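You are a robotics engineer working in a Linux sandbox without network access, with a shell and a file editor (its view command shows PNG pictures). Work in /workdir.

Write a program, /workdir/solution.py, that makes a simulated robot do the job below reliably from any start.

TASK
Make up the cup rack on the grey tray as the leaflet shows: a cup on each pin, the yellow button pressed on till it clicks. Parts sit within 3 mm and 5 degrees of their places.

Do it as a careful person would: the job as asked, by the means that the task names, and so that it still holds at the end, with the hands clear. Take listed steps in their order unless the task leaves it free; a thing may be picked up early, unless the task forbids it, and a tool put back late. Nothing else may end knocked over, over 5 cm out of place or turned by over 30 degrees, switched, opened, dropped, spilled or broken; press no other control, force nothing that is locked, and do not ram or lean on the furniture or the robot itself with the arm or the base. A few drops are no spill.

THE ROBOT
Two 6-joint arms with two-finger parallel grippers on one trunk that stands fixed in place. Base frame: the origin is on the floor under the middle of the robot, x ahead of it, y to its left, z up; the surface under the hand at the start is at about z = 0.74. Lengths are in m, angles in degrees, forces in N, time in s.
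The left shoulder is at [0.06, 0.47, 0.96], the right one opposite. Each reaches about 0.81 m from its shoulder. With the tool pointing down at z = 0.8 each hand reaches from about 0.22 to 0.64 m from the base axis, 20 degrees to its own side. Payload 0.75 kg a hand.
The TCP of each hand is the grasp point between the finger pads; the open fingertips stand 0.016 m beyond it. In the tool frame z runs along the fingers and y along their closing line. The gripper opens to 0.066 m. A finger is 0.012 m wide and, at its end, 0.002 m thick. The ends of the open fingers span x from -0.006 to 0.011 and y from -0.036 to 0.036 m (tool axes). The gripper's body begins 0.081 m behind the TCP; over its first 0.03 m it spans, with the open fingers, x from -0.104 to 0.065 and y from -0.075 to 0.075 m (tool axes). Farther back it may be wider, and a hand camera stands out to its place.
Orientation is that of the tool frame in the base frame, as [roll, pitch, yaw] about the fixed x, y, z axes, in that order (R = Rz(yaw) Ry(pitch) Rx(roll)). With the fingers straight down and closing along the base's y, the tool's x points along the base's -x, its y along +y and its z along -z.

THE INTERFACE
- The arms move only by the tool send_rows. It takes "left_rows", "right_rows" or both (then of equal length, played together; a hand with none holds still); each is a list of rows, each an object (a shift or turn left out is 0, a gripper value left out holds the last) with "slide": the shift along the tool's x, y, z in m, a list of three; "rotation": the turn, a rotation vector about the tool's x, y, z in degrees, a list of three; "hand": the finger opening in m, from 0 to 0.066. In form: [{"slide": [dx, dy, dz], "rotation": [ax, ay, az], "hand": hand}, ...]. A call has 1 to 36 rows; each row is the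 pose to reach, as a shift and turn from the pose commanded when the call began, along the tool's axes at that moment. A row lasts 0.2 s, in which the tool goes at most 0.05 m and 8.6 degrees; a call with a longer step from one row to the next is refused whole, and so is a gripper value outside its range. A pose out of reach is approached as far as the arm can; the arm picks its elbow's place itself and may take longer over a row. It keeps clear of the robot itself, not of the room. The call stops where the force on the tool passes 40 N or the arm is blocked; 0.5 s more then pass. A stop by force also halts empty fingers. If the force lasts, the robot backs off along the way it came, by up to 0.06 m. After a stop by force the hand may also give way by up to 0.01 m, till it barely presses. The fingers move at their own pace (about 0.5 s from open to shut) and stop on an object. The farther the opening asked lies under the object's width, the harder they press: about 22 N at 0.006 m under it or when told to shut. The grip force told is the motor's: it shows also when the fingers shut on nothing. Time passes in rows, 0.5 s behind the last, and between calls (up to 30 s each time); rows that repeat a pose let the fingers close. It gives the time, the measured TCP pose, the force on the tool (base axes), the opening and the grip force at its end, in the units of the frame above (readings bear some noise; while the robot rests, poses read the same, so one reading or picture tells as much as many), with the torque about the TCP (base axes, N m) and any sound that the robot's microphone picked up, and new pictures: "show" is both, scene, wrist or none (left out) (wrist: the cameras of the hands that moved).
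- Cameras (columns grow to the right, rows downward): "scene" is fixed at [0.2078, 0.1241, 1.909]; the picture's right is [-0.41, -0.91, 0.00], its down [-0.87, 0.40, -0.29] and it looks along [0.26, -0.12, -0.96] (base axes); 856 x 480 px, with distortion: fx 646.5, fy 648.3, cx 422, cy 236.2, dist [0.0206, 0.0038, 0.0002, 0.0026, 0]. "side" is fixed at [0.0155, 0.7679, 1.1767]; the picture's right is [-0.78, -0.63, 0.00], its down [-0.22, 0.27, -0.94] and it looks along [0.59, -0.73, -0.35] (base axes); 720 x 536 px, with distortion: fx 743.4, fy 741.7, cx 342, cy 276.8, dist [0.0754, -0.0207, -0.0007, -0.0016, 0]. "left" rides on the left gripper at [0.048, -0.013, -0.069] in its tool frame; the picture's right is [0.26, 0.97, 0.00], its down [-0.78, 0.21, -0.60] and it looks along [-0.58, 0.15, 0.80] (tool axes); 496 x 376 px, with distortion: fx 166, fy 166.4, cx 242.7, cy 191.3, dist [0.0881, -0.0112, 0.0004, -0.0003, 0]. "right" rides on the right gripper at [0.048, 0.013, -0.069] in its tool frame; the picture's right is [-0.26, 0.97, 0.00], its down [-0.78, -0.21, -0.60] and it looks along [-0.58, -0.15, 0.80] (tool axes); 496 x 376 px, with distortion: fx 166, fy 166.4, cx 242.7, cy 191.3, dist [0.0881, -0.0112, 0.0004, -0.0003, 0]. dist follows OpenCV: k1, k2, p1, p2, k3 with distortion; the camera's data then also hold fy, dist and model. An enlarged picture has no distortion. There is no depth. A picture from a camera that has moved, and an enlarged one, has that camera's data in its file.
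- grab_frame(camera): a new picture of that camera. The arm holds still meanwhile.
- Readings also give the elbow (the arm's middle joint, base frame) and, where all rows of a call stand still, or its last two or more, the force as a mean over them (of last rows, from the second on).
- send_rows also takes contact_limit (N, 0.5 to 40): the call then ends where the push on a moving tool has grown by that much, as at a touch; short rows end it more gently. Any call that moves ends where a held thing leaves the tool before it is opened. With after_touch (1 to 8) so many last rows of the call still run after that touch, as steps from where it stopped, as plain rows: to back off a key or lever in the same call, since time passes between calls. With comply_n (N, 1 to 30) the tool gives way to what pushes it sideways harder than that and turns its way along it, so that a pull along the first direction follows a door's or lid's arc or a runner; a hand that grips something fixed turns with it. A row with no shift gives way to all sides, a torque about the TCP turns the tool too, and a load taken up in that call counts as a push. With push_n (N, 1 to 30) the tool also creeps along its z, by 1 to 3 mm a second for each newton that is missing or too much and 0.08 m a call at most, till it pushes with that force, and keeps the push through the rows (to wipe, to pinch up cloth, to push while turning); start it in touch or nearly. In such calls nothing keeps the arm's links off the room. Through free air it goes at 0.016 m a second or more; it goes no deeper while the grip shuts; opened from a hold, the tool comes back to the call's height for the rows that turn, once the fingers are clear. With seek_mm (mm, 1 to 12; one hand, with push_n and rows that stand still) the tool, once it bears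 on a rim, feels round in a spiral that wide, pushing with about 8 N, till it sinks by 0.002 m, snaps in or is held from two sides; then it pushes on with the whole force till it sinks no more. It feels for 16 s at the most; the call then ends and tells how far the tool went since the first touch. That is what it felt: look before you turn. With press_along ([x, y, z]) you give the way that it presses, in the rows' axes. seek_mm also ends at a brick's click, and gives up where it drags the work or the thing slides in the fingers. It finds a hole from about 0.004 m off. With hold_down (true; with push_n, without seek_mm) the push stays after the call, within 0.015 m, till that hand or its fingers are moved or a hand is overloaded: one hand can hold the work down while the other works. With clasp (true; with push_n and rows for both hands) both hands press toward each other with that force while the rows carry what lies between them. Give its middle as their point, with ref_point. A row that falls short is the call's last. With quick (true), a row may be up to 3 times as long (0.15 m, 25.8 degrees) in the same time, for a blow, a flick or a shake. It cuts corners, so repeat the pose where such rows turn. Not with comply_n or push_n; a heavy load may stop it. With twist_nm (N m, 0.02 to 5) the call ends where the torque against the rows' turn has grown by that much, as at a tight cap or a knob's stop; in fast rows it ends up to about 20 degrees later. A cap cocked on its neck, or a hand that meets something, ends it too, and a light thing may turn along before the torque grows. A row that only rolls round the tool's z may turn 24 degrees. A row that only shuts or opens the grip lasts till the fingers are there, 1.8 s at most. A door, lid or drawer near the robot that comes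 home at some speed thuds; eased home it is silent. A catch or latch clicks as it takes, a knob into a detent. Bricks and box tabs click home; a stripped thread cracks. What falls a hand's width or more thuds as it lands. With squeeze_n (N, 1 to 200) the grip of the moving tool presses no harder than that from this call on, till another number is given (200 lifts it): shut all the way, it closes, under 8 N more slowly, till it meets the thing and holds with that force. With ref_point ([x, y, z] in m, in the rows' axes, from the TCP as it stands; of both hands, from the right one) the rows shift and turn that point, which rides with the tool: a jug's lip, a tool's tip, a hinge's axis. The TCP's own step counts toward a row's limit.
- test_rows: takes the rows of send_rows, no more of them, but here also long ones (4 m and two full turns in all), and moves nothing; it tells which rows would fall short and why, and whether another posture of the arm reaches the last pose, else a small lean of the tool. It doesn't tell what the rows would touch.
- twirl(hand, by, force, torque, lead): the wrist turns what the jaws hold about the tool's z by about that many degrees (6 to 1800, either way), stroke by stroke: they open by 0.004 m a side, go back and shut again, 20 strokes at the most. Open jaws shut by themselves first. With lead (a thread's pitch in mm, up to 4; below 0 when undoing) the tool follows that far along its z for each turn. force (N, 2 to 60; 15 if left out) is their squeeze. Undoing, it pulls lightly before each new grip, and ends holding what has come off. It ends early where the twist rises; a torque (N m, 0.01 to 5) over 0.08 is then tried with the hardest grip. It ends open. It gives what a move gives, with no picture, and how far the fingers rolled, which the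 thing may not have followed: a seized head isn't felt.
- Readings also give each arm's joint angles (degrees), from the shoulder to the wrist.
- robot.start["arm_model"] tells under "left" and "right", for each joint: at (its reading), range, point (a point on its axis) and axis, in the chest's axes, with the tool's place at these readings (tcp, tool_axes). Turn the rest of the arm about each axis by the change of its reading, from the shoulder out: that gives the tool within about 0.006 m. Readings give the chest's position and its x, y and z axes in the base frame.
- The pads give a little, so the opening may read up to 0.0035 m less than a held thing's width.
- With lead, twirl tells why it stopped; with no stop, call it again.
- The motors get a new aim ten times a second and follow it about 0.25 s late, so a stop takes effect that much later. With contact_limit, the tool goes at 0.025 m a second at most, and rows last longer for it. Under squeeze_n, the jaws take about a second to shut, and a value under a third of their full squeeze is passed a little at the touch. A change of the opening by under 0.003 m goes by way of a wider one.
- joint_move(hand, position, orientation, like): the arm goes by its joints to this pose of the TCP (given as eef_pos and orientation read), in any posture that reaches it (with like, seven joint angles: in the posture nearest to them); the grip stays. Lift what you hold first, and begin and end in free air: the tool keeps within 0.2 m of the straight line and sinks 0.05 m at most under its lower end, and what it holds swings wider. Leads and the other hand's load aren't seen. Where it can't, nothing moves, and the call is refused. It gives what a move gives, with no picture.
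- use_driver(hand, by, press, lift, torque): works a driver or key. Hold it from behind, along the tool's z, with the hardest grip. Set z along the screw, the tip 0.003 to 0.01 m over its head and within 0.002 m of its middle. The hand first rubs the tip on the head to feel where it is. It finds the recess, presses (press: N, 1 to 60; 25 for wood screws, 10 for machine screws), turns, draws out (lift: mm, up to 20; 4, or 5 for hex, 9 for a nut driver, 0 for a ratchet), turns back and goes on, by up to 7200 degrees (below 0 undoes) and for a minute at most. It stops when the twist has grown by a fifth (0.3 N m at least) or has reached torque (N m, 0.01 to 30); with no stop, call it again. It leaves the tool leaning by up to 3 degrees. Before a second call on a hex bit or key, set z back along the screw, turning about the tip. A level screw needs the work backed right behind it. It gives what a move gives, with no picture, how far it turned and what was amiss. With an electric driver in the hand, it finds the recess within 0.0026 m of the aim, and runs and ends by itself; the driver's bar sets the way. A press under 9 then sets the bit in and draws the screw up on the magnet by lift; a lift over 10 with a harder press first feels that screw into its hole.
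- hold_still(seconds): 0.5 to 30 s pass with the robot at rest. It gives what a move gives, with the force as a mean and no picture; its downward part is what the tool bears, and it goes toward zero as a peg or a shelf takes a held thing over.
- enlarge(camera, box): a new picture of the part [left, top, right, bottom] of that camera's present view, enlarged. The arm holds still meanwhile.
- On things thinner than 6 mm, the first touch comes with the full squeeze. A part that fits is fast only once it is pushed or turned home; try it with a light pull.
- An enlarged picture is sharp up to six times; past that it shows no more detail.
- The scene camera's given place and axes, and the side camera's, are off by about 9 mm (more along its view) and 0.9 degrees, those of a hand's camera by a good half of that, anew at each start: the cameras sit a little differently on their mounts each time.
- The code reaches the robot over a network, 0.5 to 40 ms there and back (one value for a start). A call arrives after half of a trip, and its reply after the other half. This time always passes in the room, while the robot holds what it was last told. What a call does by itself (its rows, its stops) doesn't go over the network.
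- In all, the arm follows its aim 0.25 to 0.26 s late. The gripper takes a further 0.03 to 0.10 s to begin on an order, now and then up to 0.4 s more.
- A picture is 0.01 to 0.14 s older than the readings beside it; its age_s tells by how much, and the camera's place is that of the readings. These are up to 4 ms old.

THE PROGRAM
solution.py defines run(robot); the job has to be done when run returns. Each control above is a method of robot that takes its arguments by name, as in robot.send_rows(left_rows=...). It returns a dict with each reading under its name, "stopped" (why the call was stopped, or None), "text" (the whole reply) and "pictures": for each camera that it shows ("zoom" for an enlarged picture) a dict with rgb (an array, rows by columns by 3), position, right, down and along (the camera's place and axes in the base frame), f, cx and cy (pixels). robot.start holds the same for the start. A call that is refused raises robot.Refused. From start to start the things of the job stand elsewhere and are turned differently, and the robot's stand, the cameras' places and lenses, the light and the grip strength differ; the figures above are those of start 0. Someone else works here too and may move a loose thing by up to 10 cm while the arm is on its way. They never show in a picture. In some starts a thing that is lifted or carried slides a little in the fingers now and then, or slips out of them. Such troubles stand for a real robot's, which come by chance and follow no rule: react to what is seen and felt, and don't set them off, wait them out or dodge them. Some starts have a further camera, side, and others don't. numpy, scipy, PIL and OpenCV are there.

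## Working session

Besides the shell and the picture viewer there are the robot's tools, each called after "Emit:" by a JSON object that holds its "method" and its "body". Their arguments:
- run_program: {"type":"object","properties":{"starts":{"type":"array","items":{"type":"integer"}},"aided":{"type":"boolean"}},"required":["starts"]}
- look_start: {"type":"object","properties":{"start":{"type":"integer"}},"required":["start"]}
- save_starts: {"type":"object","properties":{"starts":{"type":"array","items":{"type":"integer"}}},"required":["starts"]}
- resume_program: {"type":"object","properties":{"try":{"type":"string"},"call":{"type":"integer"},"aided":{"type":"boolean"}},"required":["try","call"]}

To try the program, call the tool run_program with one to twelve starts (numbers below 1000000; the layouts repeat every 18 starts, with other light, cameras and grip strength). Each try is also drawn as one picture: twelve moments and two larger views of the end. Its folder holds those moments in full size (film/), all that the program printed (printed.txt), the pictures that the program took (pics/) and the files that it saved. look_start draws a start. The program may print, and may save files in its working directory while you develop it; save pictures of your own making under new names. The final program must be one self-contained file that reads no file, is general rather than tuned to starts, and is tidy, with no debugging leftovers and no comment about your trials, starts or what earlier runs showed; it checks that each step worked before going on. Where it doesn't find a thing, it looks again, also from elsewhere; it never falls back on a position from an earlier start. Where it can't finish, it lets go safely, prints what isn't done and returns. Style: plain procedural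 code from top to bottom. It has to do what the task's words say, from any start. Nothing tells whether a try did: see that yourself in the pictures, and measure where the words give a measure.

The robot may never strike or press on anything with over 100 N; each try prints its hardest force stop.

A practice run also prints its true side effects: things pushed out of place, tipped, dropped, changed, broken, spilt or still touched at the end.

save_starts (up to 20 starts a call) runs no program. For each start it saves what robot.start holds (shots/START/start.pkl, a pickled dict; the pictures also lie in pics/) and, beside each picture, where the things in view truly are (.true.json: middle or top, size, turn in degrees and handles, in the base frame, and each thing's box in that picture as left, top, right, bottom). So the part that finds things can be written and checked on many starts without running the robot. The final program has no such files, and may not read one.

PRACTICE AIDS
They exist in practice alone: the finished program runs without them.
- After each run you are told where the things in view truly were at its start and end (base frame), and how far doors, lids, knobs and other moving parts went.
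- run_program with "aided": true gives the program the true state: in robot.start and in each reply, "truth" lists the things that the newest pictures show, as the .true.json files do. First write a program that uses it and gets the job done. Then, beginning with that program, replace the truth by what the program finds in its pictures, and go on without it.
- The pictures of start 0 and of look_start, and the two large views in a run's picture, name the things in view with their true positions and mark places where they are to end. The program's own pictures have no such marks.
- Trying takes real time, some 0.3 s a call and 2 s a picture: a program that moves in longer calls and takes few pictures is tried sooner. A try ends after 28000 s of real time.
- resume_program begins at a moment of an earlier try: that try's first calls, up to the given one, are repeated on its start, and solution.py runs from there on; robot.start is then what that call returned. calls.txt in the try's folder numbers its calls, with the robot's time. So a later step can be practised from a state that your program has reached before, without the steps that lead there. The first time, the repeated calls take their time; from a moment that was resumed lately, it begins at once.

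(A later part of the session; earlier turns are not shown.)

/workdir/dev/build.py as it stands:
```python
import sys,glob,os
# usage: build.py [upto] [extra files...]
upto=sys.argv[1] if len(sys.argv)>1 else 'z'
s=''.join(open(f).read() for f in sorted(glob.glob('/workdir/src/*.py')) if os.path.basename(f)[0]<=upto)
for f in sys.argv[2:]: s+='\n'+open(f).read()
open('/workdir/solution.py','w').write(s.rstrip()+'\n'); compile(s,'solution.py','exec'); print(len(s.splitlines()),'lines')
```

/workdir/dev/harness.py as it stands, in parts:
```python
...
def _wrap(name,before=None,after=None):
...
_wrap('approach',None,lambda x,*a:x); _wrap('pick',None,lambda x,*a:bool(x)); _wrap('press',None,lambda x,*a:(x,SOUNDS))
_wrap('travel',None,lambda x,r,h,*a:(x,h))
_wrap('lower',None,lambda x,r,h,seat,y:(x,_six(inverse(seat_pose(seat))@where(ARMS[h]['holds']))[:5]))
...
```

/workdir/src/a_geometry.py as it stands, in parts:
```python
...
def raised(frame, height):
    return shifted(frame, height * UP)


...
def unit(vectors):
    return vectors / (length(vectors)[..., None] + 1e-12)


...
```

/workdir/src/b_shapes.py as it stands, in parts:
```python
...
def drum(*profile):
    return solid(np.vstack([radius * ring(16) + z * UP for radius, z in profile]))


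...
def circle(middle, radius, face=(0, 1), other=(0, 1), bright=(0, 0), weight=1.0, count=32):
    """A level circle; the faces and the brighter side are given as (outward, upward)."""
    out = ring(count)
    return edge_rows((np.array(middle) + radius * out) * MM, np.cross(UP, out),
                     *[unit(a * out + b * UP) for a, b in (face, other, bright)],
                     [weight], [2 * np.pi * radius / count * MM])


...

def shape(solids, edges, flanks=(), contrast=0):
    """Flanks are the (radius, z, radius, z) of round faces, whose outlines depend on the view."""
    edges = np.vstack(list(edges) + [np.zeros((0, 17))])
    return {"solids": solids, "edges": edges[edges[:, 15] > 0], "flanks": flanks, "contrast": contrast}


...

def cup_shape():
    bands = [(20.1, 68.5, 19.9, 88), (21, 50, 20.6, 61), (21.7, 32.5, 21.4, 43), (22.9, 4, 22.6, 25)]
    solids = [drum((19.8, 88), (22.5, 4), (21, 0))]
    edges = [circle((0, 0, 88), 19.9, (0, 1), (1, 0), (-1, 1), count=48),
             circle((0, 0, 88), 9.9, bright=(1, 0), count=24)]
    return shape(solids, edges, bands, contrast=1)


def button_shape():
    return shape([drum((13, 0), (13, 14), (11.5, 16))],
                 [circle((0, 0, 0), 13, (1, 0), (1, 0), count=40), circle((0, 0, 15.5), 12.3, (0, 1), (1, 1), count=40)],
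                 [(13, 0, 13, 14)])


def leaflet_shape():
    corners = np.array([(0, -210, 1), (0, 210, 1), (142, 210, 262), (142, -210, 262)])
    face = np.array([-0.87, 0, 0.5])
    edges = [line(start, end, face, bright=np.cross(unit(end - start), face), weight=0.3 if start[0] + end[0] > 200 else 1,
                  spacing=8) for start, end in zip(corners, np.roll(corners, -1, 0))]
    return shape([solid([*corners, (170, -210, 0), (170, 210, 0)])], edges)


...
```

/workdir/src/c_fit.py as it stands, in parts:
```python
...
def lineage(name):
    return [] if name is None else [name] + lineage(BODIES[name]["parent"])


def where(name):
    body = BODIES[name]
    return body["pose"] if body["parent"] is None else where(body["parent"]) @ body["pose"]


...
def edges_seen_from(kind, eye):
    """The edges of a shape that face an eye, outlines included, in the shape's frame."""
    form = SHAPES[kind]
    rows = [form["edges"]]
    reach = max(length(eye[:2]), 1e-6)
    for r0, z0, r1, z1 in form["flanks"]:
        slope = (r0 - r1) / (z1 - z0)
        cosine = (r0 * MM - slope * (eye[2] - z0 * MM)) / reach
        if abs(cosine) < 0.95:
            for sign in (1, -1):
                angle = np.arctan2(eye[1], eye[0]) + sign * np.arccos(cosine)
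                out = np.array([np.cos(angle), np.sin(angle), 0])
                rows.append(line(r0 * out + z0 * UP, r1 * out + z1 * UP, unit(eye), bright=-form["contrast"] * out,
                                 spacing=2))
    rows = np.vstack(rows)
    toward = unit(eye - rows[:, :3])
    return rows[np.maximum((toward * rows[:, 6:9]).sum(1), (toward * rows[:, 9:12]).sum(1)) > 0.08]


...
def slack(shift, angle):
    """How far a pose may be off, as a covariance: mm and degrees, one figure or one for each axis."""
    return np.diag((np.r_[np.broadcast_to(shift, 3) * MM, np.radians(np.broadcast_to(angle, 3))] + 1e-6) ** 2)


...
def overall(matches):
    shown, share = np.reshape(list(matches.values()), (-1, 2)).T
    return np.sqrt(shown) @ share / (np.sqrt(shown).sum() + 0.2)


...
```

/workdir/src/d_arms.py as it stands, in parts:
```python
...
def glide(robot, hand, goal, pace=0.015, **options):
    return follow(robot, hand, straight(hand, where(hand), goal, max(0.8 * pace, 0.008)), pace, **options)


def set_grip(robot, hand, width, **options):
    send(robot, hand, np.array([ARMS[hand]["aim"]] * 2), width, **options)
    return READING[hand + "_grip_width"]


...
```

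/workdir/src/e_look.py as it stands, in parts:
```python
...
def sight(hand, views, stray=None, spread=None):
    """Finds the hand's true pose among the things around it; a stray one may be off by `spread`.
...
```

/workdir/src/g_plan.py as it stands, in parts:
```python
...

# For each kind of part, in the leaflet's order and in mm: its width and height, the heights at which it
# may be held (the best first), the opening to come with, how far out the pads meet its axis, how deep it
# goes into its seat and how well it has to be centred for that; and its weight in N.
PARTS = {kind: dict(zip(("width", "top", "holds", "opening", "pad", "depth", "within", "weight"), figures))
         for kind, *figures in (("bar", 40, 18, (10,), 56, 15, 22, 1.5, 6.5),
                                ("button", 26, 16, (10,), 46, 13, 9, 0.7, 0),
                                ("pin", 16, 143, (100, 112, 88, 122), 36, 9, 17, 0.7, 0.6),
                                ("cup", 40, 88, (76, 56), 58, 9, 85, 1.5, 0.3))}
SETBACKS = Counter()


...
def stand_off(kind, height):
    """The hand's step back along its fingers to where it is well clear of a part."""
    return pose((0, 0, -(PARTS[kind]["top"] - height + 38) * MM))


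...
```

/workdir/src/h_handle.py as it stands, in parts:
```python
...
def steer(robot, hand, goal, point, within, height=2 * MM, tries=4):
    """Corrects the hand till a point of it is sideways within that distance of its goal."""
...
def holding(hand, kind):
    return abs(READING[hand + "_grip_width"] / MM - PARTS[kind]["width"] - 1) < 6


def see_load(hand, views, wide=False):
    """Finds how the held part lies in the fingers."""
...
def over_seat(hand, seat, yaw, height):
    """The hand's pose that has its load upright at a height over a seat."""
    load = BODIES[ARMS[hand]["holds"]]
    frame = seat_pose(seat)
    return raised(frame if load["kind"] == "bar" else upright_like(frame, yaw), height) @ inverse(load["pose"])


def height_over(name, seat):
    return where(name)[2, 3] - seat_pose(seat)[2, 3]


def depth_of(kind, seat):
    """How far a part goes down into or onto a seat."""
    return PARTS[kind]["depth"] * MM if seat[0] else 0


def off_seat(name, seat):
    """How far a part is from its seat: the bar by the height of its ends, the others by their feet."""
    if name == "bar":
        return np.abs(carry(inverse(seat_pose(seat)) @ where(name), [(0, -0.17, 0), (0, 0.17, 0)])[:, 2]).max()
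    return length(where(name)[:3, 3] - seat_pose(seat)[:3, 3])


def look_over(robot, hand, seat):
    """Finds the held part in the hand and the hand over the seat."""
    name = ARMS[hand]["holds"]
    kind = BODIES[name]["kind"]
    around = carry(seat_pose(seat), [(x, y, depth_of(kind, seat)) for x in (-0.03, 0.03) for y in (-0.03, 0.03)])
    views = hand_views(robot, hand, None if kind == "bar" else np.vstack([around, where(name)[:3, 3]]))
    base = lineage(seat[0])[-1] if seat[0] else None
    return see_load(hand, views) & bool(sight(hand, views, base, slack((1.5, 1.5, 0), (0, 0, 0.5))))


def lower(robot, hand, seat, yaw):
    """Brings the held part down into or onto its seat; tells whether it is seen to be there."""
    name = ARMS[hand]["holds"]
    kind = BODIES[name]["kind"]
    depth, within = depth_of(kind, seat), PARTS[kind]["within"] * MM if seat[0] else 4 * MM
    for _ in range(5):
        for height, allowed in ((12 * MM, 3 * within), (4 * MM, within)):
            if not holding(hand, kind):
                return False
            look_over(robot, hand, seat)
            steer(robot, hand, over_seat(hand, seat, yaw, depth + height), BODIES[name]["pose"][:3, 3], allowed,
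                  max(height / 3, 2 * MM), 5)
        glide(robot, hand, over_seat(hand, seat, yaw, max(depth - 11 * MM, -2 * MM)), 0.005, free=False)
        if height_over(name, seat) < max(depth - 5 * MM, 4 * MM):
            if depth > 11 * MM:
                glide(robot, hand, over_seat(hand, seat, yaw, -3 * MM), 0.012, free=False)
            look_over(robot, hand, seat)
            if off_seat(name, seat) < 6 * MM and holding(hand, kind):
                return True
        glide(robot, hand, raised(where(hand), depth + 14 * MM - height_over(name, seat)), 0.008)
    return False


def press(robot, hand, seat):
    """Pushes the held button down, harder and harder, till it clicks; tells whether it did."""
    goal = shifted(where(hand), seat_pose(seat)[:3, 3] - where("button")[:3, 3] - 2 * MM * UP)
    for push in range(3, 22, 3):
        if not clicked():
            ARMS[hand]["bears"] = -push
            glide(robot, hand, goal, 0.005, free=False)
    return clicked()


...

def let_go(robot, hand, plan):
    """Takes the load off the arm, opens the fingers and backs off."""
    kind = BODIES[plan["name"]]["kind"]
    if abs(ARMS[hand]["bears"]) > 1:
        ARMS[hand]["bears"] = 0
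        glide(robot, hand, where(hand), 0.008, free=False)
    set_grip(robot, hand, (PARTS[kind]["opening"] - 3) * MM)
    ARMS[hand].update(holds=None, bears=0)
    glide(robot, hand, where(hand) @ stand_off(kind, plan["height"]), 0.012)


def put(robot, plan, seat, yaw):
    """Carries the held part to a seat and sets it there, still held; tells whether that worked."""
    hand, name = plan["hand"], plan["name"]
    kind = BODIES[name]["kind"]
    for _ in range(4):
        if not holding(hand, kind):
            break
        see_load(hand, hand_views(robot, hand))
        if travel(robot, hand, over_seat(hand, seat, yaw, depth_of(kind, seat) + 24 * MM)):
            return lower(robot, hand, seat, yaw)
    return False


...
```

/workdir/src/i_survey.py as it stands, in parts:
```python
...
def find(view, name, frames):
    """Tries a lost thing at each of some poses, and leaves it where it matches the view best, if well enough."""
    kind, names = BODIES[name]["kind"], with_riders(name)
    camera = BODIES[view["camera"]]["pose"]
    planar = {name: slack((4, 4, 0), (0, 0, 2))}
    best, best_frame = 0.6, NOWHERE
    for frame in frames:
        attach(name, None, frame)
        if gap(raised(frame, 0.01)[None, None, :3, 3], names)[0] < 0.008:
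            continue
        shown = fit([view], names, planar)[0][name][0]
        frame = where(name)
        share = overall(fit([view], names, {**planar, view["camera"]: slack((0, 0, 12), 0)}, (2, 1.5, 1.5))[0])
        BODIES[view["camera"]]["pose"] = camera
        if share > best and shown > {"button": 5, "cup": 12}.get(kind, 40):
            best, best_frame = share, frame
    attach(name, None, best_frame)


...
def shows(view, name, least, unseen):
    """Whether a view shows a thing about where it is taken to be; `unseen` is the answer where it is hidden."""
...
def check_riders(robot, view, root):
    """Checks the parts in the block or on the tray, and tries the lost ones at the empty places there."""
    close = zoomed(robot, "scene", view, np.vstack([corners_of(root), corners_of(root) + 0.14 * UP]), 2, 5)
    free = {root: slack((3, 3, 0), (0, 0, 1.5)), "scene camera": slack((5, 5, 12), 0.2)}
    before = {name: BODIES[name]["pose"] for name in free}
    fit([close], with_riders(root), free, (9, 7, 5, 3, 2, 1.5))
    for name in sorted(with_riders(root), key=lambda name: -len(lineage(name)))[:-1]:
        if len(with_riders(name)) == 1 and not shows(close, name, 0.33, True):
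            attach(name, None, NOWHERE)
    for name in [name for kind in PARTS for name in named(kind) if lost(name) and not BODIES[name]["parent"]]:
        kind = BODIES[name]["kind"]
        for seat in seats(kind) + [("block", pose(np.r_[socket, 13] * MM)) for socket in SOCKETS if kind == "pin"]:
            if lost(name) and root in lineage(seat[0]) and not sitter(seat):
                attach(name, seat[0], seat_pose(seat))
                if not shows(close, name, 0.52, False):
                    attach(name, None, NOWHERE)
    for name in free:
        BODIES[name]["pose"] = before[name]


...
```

```bash
cd /workdir && cat dev/t16.py | head -50; python3 - <<'EOF'
def sub(f,a,b):
    s=open(f).read(); assert s.count(a)==1,(f,a,s.count(a)); open(f,'w').write(s.replace(a,b))
s=open('src/b_shapes.py').read(); a=s.index('def cup_shape'); b=s.index('def leaflet_shape')
s=s[:a]+'''def cup_shape():
    bands = [(20.5, 68.5, 19.9, 87.5), (21.2, 50, 20.8, 61), (21.9, 32.5, 21.6, 43), (23.1, 4, 22.8, 25)]
    edges = [circle((0, 0, 88), 19.7, (0, 1), (1, 0), count=48), circle((0, 0, 87.2), 9.9, bright=(1, 0), count=24),
             circle((0, 0, 0.4), 20.8, (1, -0.2), (1, -0.2), count=48)]
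    return shape([drum((19.8, 88), (22.5, 4), (20.8, 0))], edges, bands)


def button_shape():
    edges = [circle((0, 0, 0), 13, (1, 0), (1, 0), count=40), circle((0, 0, 15.7), 11.6, count=40),
             circle((0, 0, 14), 13, (-1, 0.5), (-1, 0.5), count=40)]
    return shape([drum((13, 0), (13, 14), (11.5, 16))], edges, [(13, 1, 13, 14)])


'''+s[b:]
s=s.replace('def shape(solids, edges, flanks=(), contrast=0):','def shape(solids, edges, flanks=()):').replace(', "flanks": flanks, "contrast": contrast}',', "flanks": flanks}')
open('src/b_shapes.py','w').write(s)
sub('src/c_fit.py','''unit(eye), bright=-form["contrast"] * out,
                                 spacing=2))''','''unit(eye), spacing=2))''')
EOF
cd dev; sed -i 's/^s=score(None); print(.old.,s.mean(),np.sort(s)\[:6\]);/s=score(None); print("old",s.mean(),np.sort(s)[:6]); os.environ.get("ONLY") and sys.exit();/' t21.py; ONLY=1 python3 t21.py cup 017_start19;  ONLY=1 python3 t21.py button 017_start19 017_start22 017_start32; python3 t20.py 017_start19 017_start32 | grep -o "but[^)|]*\|cup[0-9 ]*:* *0\.[0-9]*" | sed 's/ pin.*//' | sort | uniq -c | awk '{printf "%s %s%s; ",$2,$3,""}'
```

```text
from dbg import *
import json,time,types
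g=load('i'); globals().update({k:v for k,v in g.items() if k!='__name__'})
import t6
I=[]
for s in map(int,sys.argv[1:]) if sys.argv[1:] else range(18):
    t6.world(s); T={n:t6.where(n) for n in t6.standing()}
    st=pickle.load(open(f'/workdir/shots/{s}/start.pkl','rb')); BODIES.clear(); ARMS.clear(); R=types.SimpleNamespace(start=st); set_up_arms(R); set_up_things(R); t=time.time()
    v=make_view(st['pictures']['scene'],'scene camera'); find_lost(v); t=time.time()-t
    names=[n for n in standing() if n!='stand']; m=fit([v],names,{},(1.5,))[0]
    def errs():
        A=[];B=[];N=[]
        for n in names:
            if n=='leaflet': continue
            P=np.array([p[:2,3] for k,p in T.items() if k[:3]==n[:3]]); A.append(where(n)[:2,3]); B.append(P[length(P-A[-1]).argmin()]); N.append(n)
        A=np.array(A)@[1,1j]; B=np.array(B)@[1,1j]; r=((B-B.mean())*np.conj(A-A.mean())).sum(); r/=abs(r); e=abs((A-A.mean())*r-(B-B.mean()))*1e3
        return 'shift %.0f rot %.1f rms %.1f max %.1f %s'%(abs(A.mean()-B.mean())*1e3,np.degrees(np.angle(r)),np.sqrt((e**2).mean()),e.max(),N[e.argmax()])
    o=errs()
    free={'scene camera':slack((9,9,12),.9),**{n:slack((4,4,0),(0,0,2)) for n in names if not BODIES[n]['parent']}}; m=fit([v],names,free,(3,2,2,1.5,1.5,1.5))[0]; o+=' -> '+errs()
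    print(s,'%.0fs'%t,'lost',[n for n in BODIES if lost(n) and n[:3]!='pin'],o,' '.join('%s%.2f'%(n[:1],m[n][1]) for n in names if n[:3]!='pin'))
    I.append(overlay(g,v,names,1))
if len(I)<=4: I+=[I[0]*0]*(4-len(I)); cv2.imwrite('a.png',np.vstack([np.hstack(I[:2]),np.hstack(I[2:])]))
37
old 0.8862578801200744 [0.72 0.79 0.81 0.81 0.81 0.81]
37
old 0.8360488348233468 [0.7  0.75 0.76 0.76 0.76 0.77]
but 0.24; but 0.26; but 0.27; but 0.30; but 0.52; but 0.53; butn:0.52 ; butn:0.53 ; butn:0.54 ; butn:0.55 ; butn:0.56 ; butn:0.58 ; cup 0.06; cup 0.07; cup 0.08; cup 0.09; cup 0.11; cup 0.14; cup 0.15; cup 0.16; cup 0.17; cup 0.18; cup 0.19; cup 0.20; cup 0.22; cup 0.24; cup 0.26; 
```

```bash
cd /workdir/dev && (timeout 580 python3 t16.py 0 1 2 3 4 5 6 7 8 > a.log 2>&1 &); timeout 580 python3 t16.py 9 10 11 12 13 14 15 16 17 > b.log 2>&1; sleep 5; cat a.log b.log | sed -E 's/shift.*-> //' | cut -c1-170; python3 t20.py 017_start19 | tail -2
```

```text
0 4s lost [] shift 6 rot 0.1 rms 0.5 max 1.0 button t0.88 l0.89 b0.68 b0.77 b0.75 c0.95 c0.95 c0.95 c0.93 c0.92
1 4s lost [] shift 30 rot 0.3 rms 1.6 max 3.0 cup 2 t0.79 l0.84 b0.95 b0.88 b0.83 c0.96 c0.94 c0.90 c0.89 c0.88
2 3s lost ['cup 5'] shift 21 rot 0.1 rms 0.6 max 1.1 cup 3 t0.78 l0.97 b0.86 b0.88 b0.82 c0.93 c0.92 c0.81 c0.67
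3 4s lost ['block'] shift 12 rot 0.0 rms 2.6 max 5.3 button t0.78 l0.95 b0.76 b0.74 c0.91 c0.90 c0.86 c0.86 c0.78
4 4s lost ['cup 3', 'cup 4', 'cup 5'] shift 24 rot -0.1 rms 0.6 max 1.1 bar t0.86 l0.80 b0.80 b0.81 b0.79 c0.88 c0.81
5 4s lost ['button'] shift 15 rot 0.1 rms 2.7 max 3.9 cup 4 t0.83 l0.83 b0.90 b0.84 c0.94 c0.96 c0.92 c0.90 c0.87
6 4s lost ['cup 4', 'cup 5'] shift 28 rot 0.2 rms 0.4 max 0.6 button t0.84 l0.91 b0.80 b0.80 b0.80 c0.94 c0.96 c0.94
7 3s lost [] shift 17 rot -0.3 rms 0.6 max 1.1 cup 5 t0.71 l0.92 b0.85 b0.86 b0.80 c0.96 c0.92 c0.91 c0.88 c0.79
8 4s lost [] shift 21 rot 0.9 rms 14.0 max 48.3 cup 5 t0.81 l0.85 b0.88 b0.80 b0.80 c0.96 c0.97 c0.94 c0.89 c0.66
9 4s lost ['cup 4', 'cup 5'] shift 26 rot -0.4 rms 1.0 max 1.9 cup 2 t0.84 l0.85 b0.73 b0.73 b0.80 c0.94 c0.91 c0.81
10 4s lost [] shift 3 rot -0.1 rms 0.7 max 1.0 cup 5 t0.77 l0.98 b0.94 b0.80 b0.79 c0.97 c0.93 c0.88 c0.81 c0.75
11 4s lost [] shift 25 rot -0.2 rms 1.9 max 3.0 cup 3 t0.72 l0.84 b0.79 b0.75 b0.86 c0.93 c0.92 c0.92 c0.91 c0.79
12 4s lost [] shift 14 rot -0.6 rms 1.4 max 2.7 button t0.70 l0.99 b0.78 b0.78 b0.72 c0.98 c0.97 c0.95 c0.92 c0.84
13 4s lost [] shift 23 rot -0.8 rms 1.3 max 2.3 cup 2 t0.79 l0.86 b0.91 b0.78 b0.78 c0.97 c0.95 c0.94 c0.94 c0.93
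14 3s lost [] shift 14 rot -0.9 rms 2.1 max 3.7 cup 1 t0.70 l0.77 b0.79 b0.77 b0.85 c0.97 c0.96 c0.96 c0.96 c0.92
15 4s lost [] shift 13 rot 0.0 rms 4.9 max 10.0 cup 5 t0.74 l0.77 b0.89 b0.63 b0.87 c0.94 c0.92 c0.91 c0.77 c0.78
16 4s lost [] shift 14 rot -0.7 rms 0.5 max 1.1 bar t0.72 l0.91 b0.84 b0.81 b0.77 c0.98 c0.97 c0.91 c0.93 c0.88
17 4s lost [] shift 24 rot 0.4 rms 0.8 max 1.5 cup 5 t0.85 l0.84 b0.92 b0.96 b0.84 c0.95 c0.94 c0.93 c0.89 c0.88
19 136 (pin 0.03) (pin 0.03) (pin 0.11) (pin 0.05) (pin 0.09) | butn:0.56 pin1:0.85 pin2:0.83 cup3:0.84 pin4:0.86 cup5:0.85 (cup 0.14) (cup 0.11) (cup 0.14) |
19 159 (pin 0.04) (pin 0.03) (pin 0.11) (pin 0.05) (pin 0.08) | butn:0.58 pin1:0.84 cup3:0.84 pin4:0.83 cup4:0.86 cup5:0.87 (cup 0.12) (cup 0.18) |
```

```bash
cd /workdir/dev && python3 t16.py 8 15 2 3 | cut -c1-200
```

```text
8 5s lost [] shift 21 rot 0.9 rms 14.1 max 48.2 cup 5 -> shift 21 rot 0.9 rms 14.0 max 48.3 cup 5 t0.81 l0.85 b0.88 b0.80 b0.80 c0.96 c0.97 c0.94 c0.89 c0.67
15 4s lost [] shift 12 rot -0.0 rms 7.4 max 14.1 cup 5 -> shift 13 rot 0.0 rms 4.9 max 10.0 cup 5 t0.74 l0.77 b0.89 b0.63 b0.87 c0.94 c0.92 c0.91 c0.77 c0.78
2 4s lost ['cup 5'] shift 20 rot 0.0 rms 3.2 max 7.1 cup 3 -> shift 21 rot 0.1 rms 0.6 max 1.1 cup 3 t0.78 l0.97 b0.86 b0.88 b0.82 c0.93 c0.92 c0.81 c0.67
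3 4s lost ['block'] shift 12 rot 0.0 rms 4.4 max 8.9 button -> shift 12 rot 0.0 rms 2.6 max 5.3 button t0.78 l0.95 b0.76 b0.74 c0.91 c0.90 c0.86 c0.86 c0.78
```

View /workdir/dev/a.png

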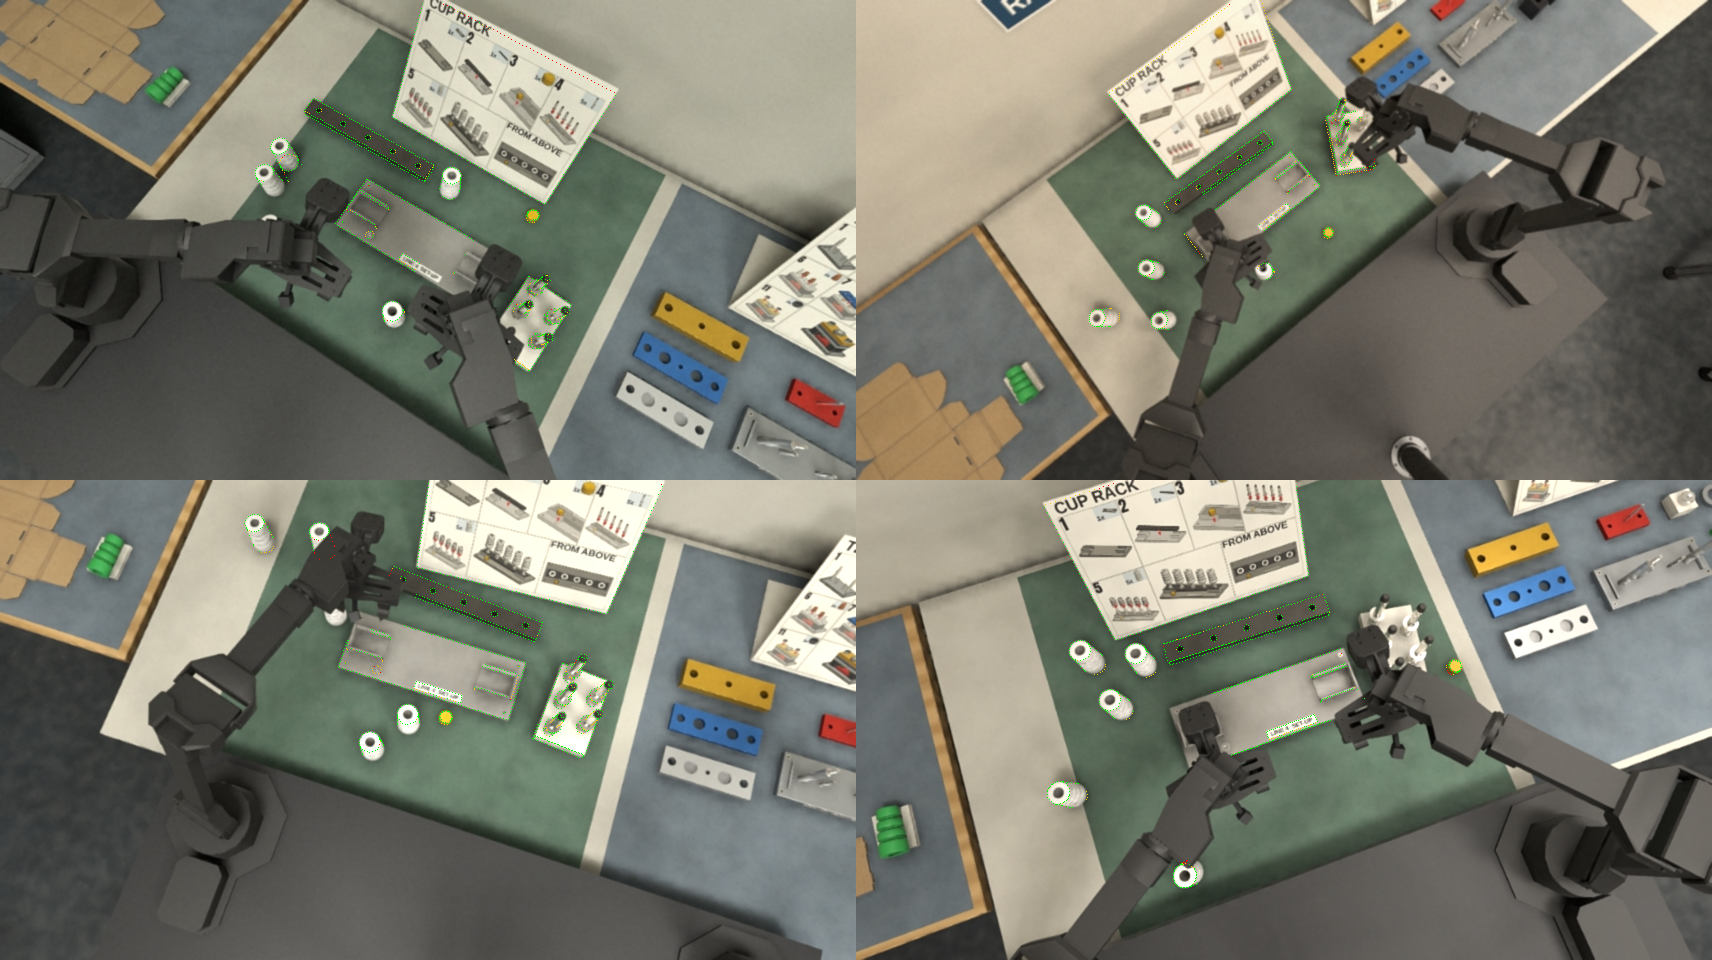

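```bash
cd /workdir && python3 - <<'EOF'
def sub(f,a,b):
    s=open(f).read(); assert s.count(a)==1,(f,a,s.count(a)); open(f,'w').write(s.replace(a,b))
sub('src/i_survey.py','best, best_frame = 0.6, NOWHERE','best, best_frame = 0.73 if kind == "cup" else 0.6, NOWHERE')
sub('src/i_survey.py','shows(close, name, 0.52, False)','shows(close, name, 0.47, False)')
f='src/h_handle.py'
sub(f,'''    """Finds the held part in the hand and the hand over the seat."""''','''    """Finds the held part in the hand and the hand over the seat; tells whether the seat is there."""''')
sub(f,'''    base = lineage(seat[0])[-1] if seat[0] else None
    return see_load(hand, views) & bool(sight(hand, views, base, slack((1.5, 1.5, 0), (0, 0, 0.5))))
''','''    see_load(hand, views)
    bearers = lineage(seat[0])
    matches = sight(hand, views, bearers[-1] if bearers else None, slack((1.5, 1.5, 0), (0, 0, 0.5)))
    return not bearers or overall({name: matches.get(name, (0, 0)) for name in bearers}) > 0.5
''')
s=open(f).read(); a=s.index('def lower('); b=s.index('def press(')
s=s[:a]+'''def centre(robot, hand, seat, yaw):
    """Brings the held part, by sight, to just over the mouth of its seat; tells whether it is there."""
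    name = ARMS[hand]["holds"]
    kind = BODIES[name]["kind"]
    within = PARTS[kind]["within"] * MM if seat[0] else 4 * MM
    for height, allowed in ((12 * MM, 3 * within), (4 * MM, within)):
        if not holding(hand, kind) or not look_over(robot, hand, seat):
            return False
        steer(robot, hand, over_seat(hand, seat, yaw, depth_of(kind, seat) + height), BODIES[name]["pose"][:3, 3],
              allowed, max(height / 3, 2 * MM), 5)
    return True


def lower(robot, hand, seat, yaw):
    """Brings the held part down into or onto its seat, right home; tells whether it is seen to be there."""
    name = ARMS[hand]["holds"]
    kind = BODIES[name]["kind"]
    depth, blind = depth_of(kind, seat), 0
    for _ in range(6):
        if not centre(robot, hand, seat, yaw):
            blind += 1
        else:
            glide(robot, hand, over_seat(hand, seat, yaw, max(depth - 11 * MM, -2 * MM)), 0.005, free=False)
            if height_over(name, seat) < max(depth - 5 * MM, 4 * MM):
                if depth > 11 * MM:
                    glide(robot, hand, over_seat(hand, seat, yaw, 4 * MM), 0.01, free=False)
                ARMS[hand]["bears"] = PARTS[kind]["rests"]
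                glide(robot, hand, over_seat(hand, seat, yaw, -3 * MM), 0.004, free=False)
                look_over(robot, hand, seat)
                if off_seat(name, seat) < 6 * MM and holding(hand, kind):
                    return True
        if not holding(hand, kind):
            break
        ARMS[hand]["bears"] = PARTS[kind]["weight"]
        glide(robot, hand, raised(where(hand), depth + (14 + 20 * blind) * MM - height_over(name, seat)), 0.008)
        if blind > 1:
            break
    return False


'''+s[b:]
a=s.index('def let_go('); b=s.index('def put(')
s=s[:a]+'''def let_go(robot, hand, plan):
    """Takes the load off the arm, opens the fingers by stages, so that nothing is jolted, and backs off."""
    kind = BODIES[plan["name"]]["kind"]
    if abs(ARMS[hand]["bears"]) > 4:
        ARMS[hand]["bears"] = 0
        glide(robot, hand, where(hand), 0.008, free=False)
    width = READING[hand + "_grip_width"]
    for opening in (width - 2 * MM, width + 2 * MM, width + 6 * MM) if holding(hand, kind) else ():
        set_grip(robot, hand, opening)
    set_grip(robot, hand, (PARTS[kind]["opening"] - 3) * MM)
    ARMS[hand].update(holds=None, bears=0)
    glide(robot, hand, where(hand) @ stand_off(kind, plan["height"]), 0.012)


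'''+s[b:]
open(f,'w').write(s)
f='src/g_plan.py'
s=open(f).read(); a=s.index('# For each kind of part'); b=s.index('SETBACKS = Counter()')
s=s[:a]+'''# For each kind of part, in the leaflet's order and in mm: its width and height, the heights at which it
# may be held (the best first), the opening to come with, how far out the pads meet its axis, how deep it
# goes into its seat and how well it has to be centred for that; then in N what the hand bears while it
# carries the part and once that rests in its seat.
FIGURES = ("width", "top", "holds", "opening", "pad", "depth", "within", "weight", "rests")
PARTS = {"bar": dict(zip(FIGURES, (40, 18, (10,), 56, 15, 22, 1.5, 6.5, 5))),
         "button": dict(zip(FIGURES, (26, 16, (10,), 46, 13, 9, 0.7, 0, 0))),
         "pin": dict(zip(FIGURES, (16, 143, (100, 112, 88, 122), 36, 9, 17, 0.7, 0.6, -3))),
         "cup": dict(zip(FIGURES, (40, 88, (76, 56), 58, 9, 85, 1.0, 0.3, -2)))}
'''+s[b:]
open(f,'w').write(s)
sub('dev/harness.py',"_wrap('travel',None","_wrap('centre',None,lambda x,*a:x)\n_wrap('travel',None")
EOF
grep -n "w4[0-9]\.[0-9] 2\|w3[0-9]\.[0-9] 2" runs/017_start19/trace.txt | awk '{print $(NF-1)}' | sort | uniq -c | head -20; python3 dev/build.py z dev/harness.py
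```

```text
     18 w39.1
     21 w39.4
      9 w39.7
     10 w40.0
      1 w40.3
1802 lines
```

```bash
cd /workdir && sed -i 's/                if depth > 11 \* MM:/                if depth > 20 * MM:/' src/h_handle.py && python3 dev/build.py z dev/harness.py && (nohup sh -c 'for i in 1 2 3 4 5 6; do sleep 240; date; free -m | head -2; ps -eo pcpu,rss,cmd --sort=-pcpu | head -10 | cut -c1-100; done' > dev/mon.log 2>&1 &)
```

```text
1802 lines
```

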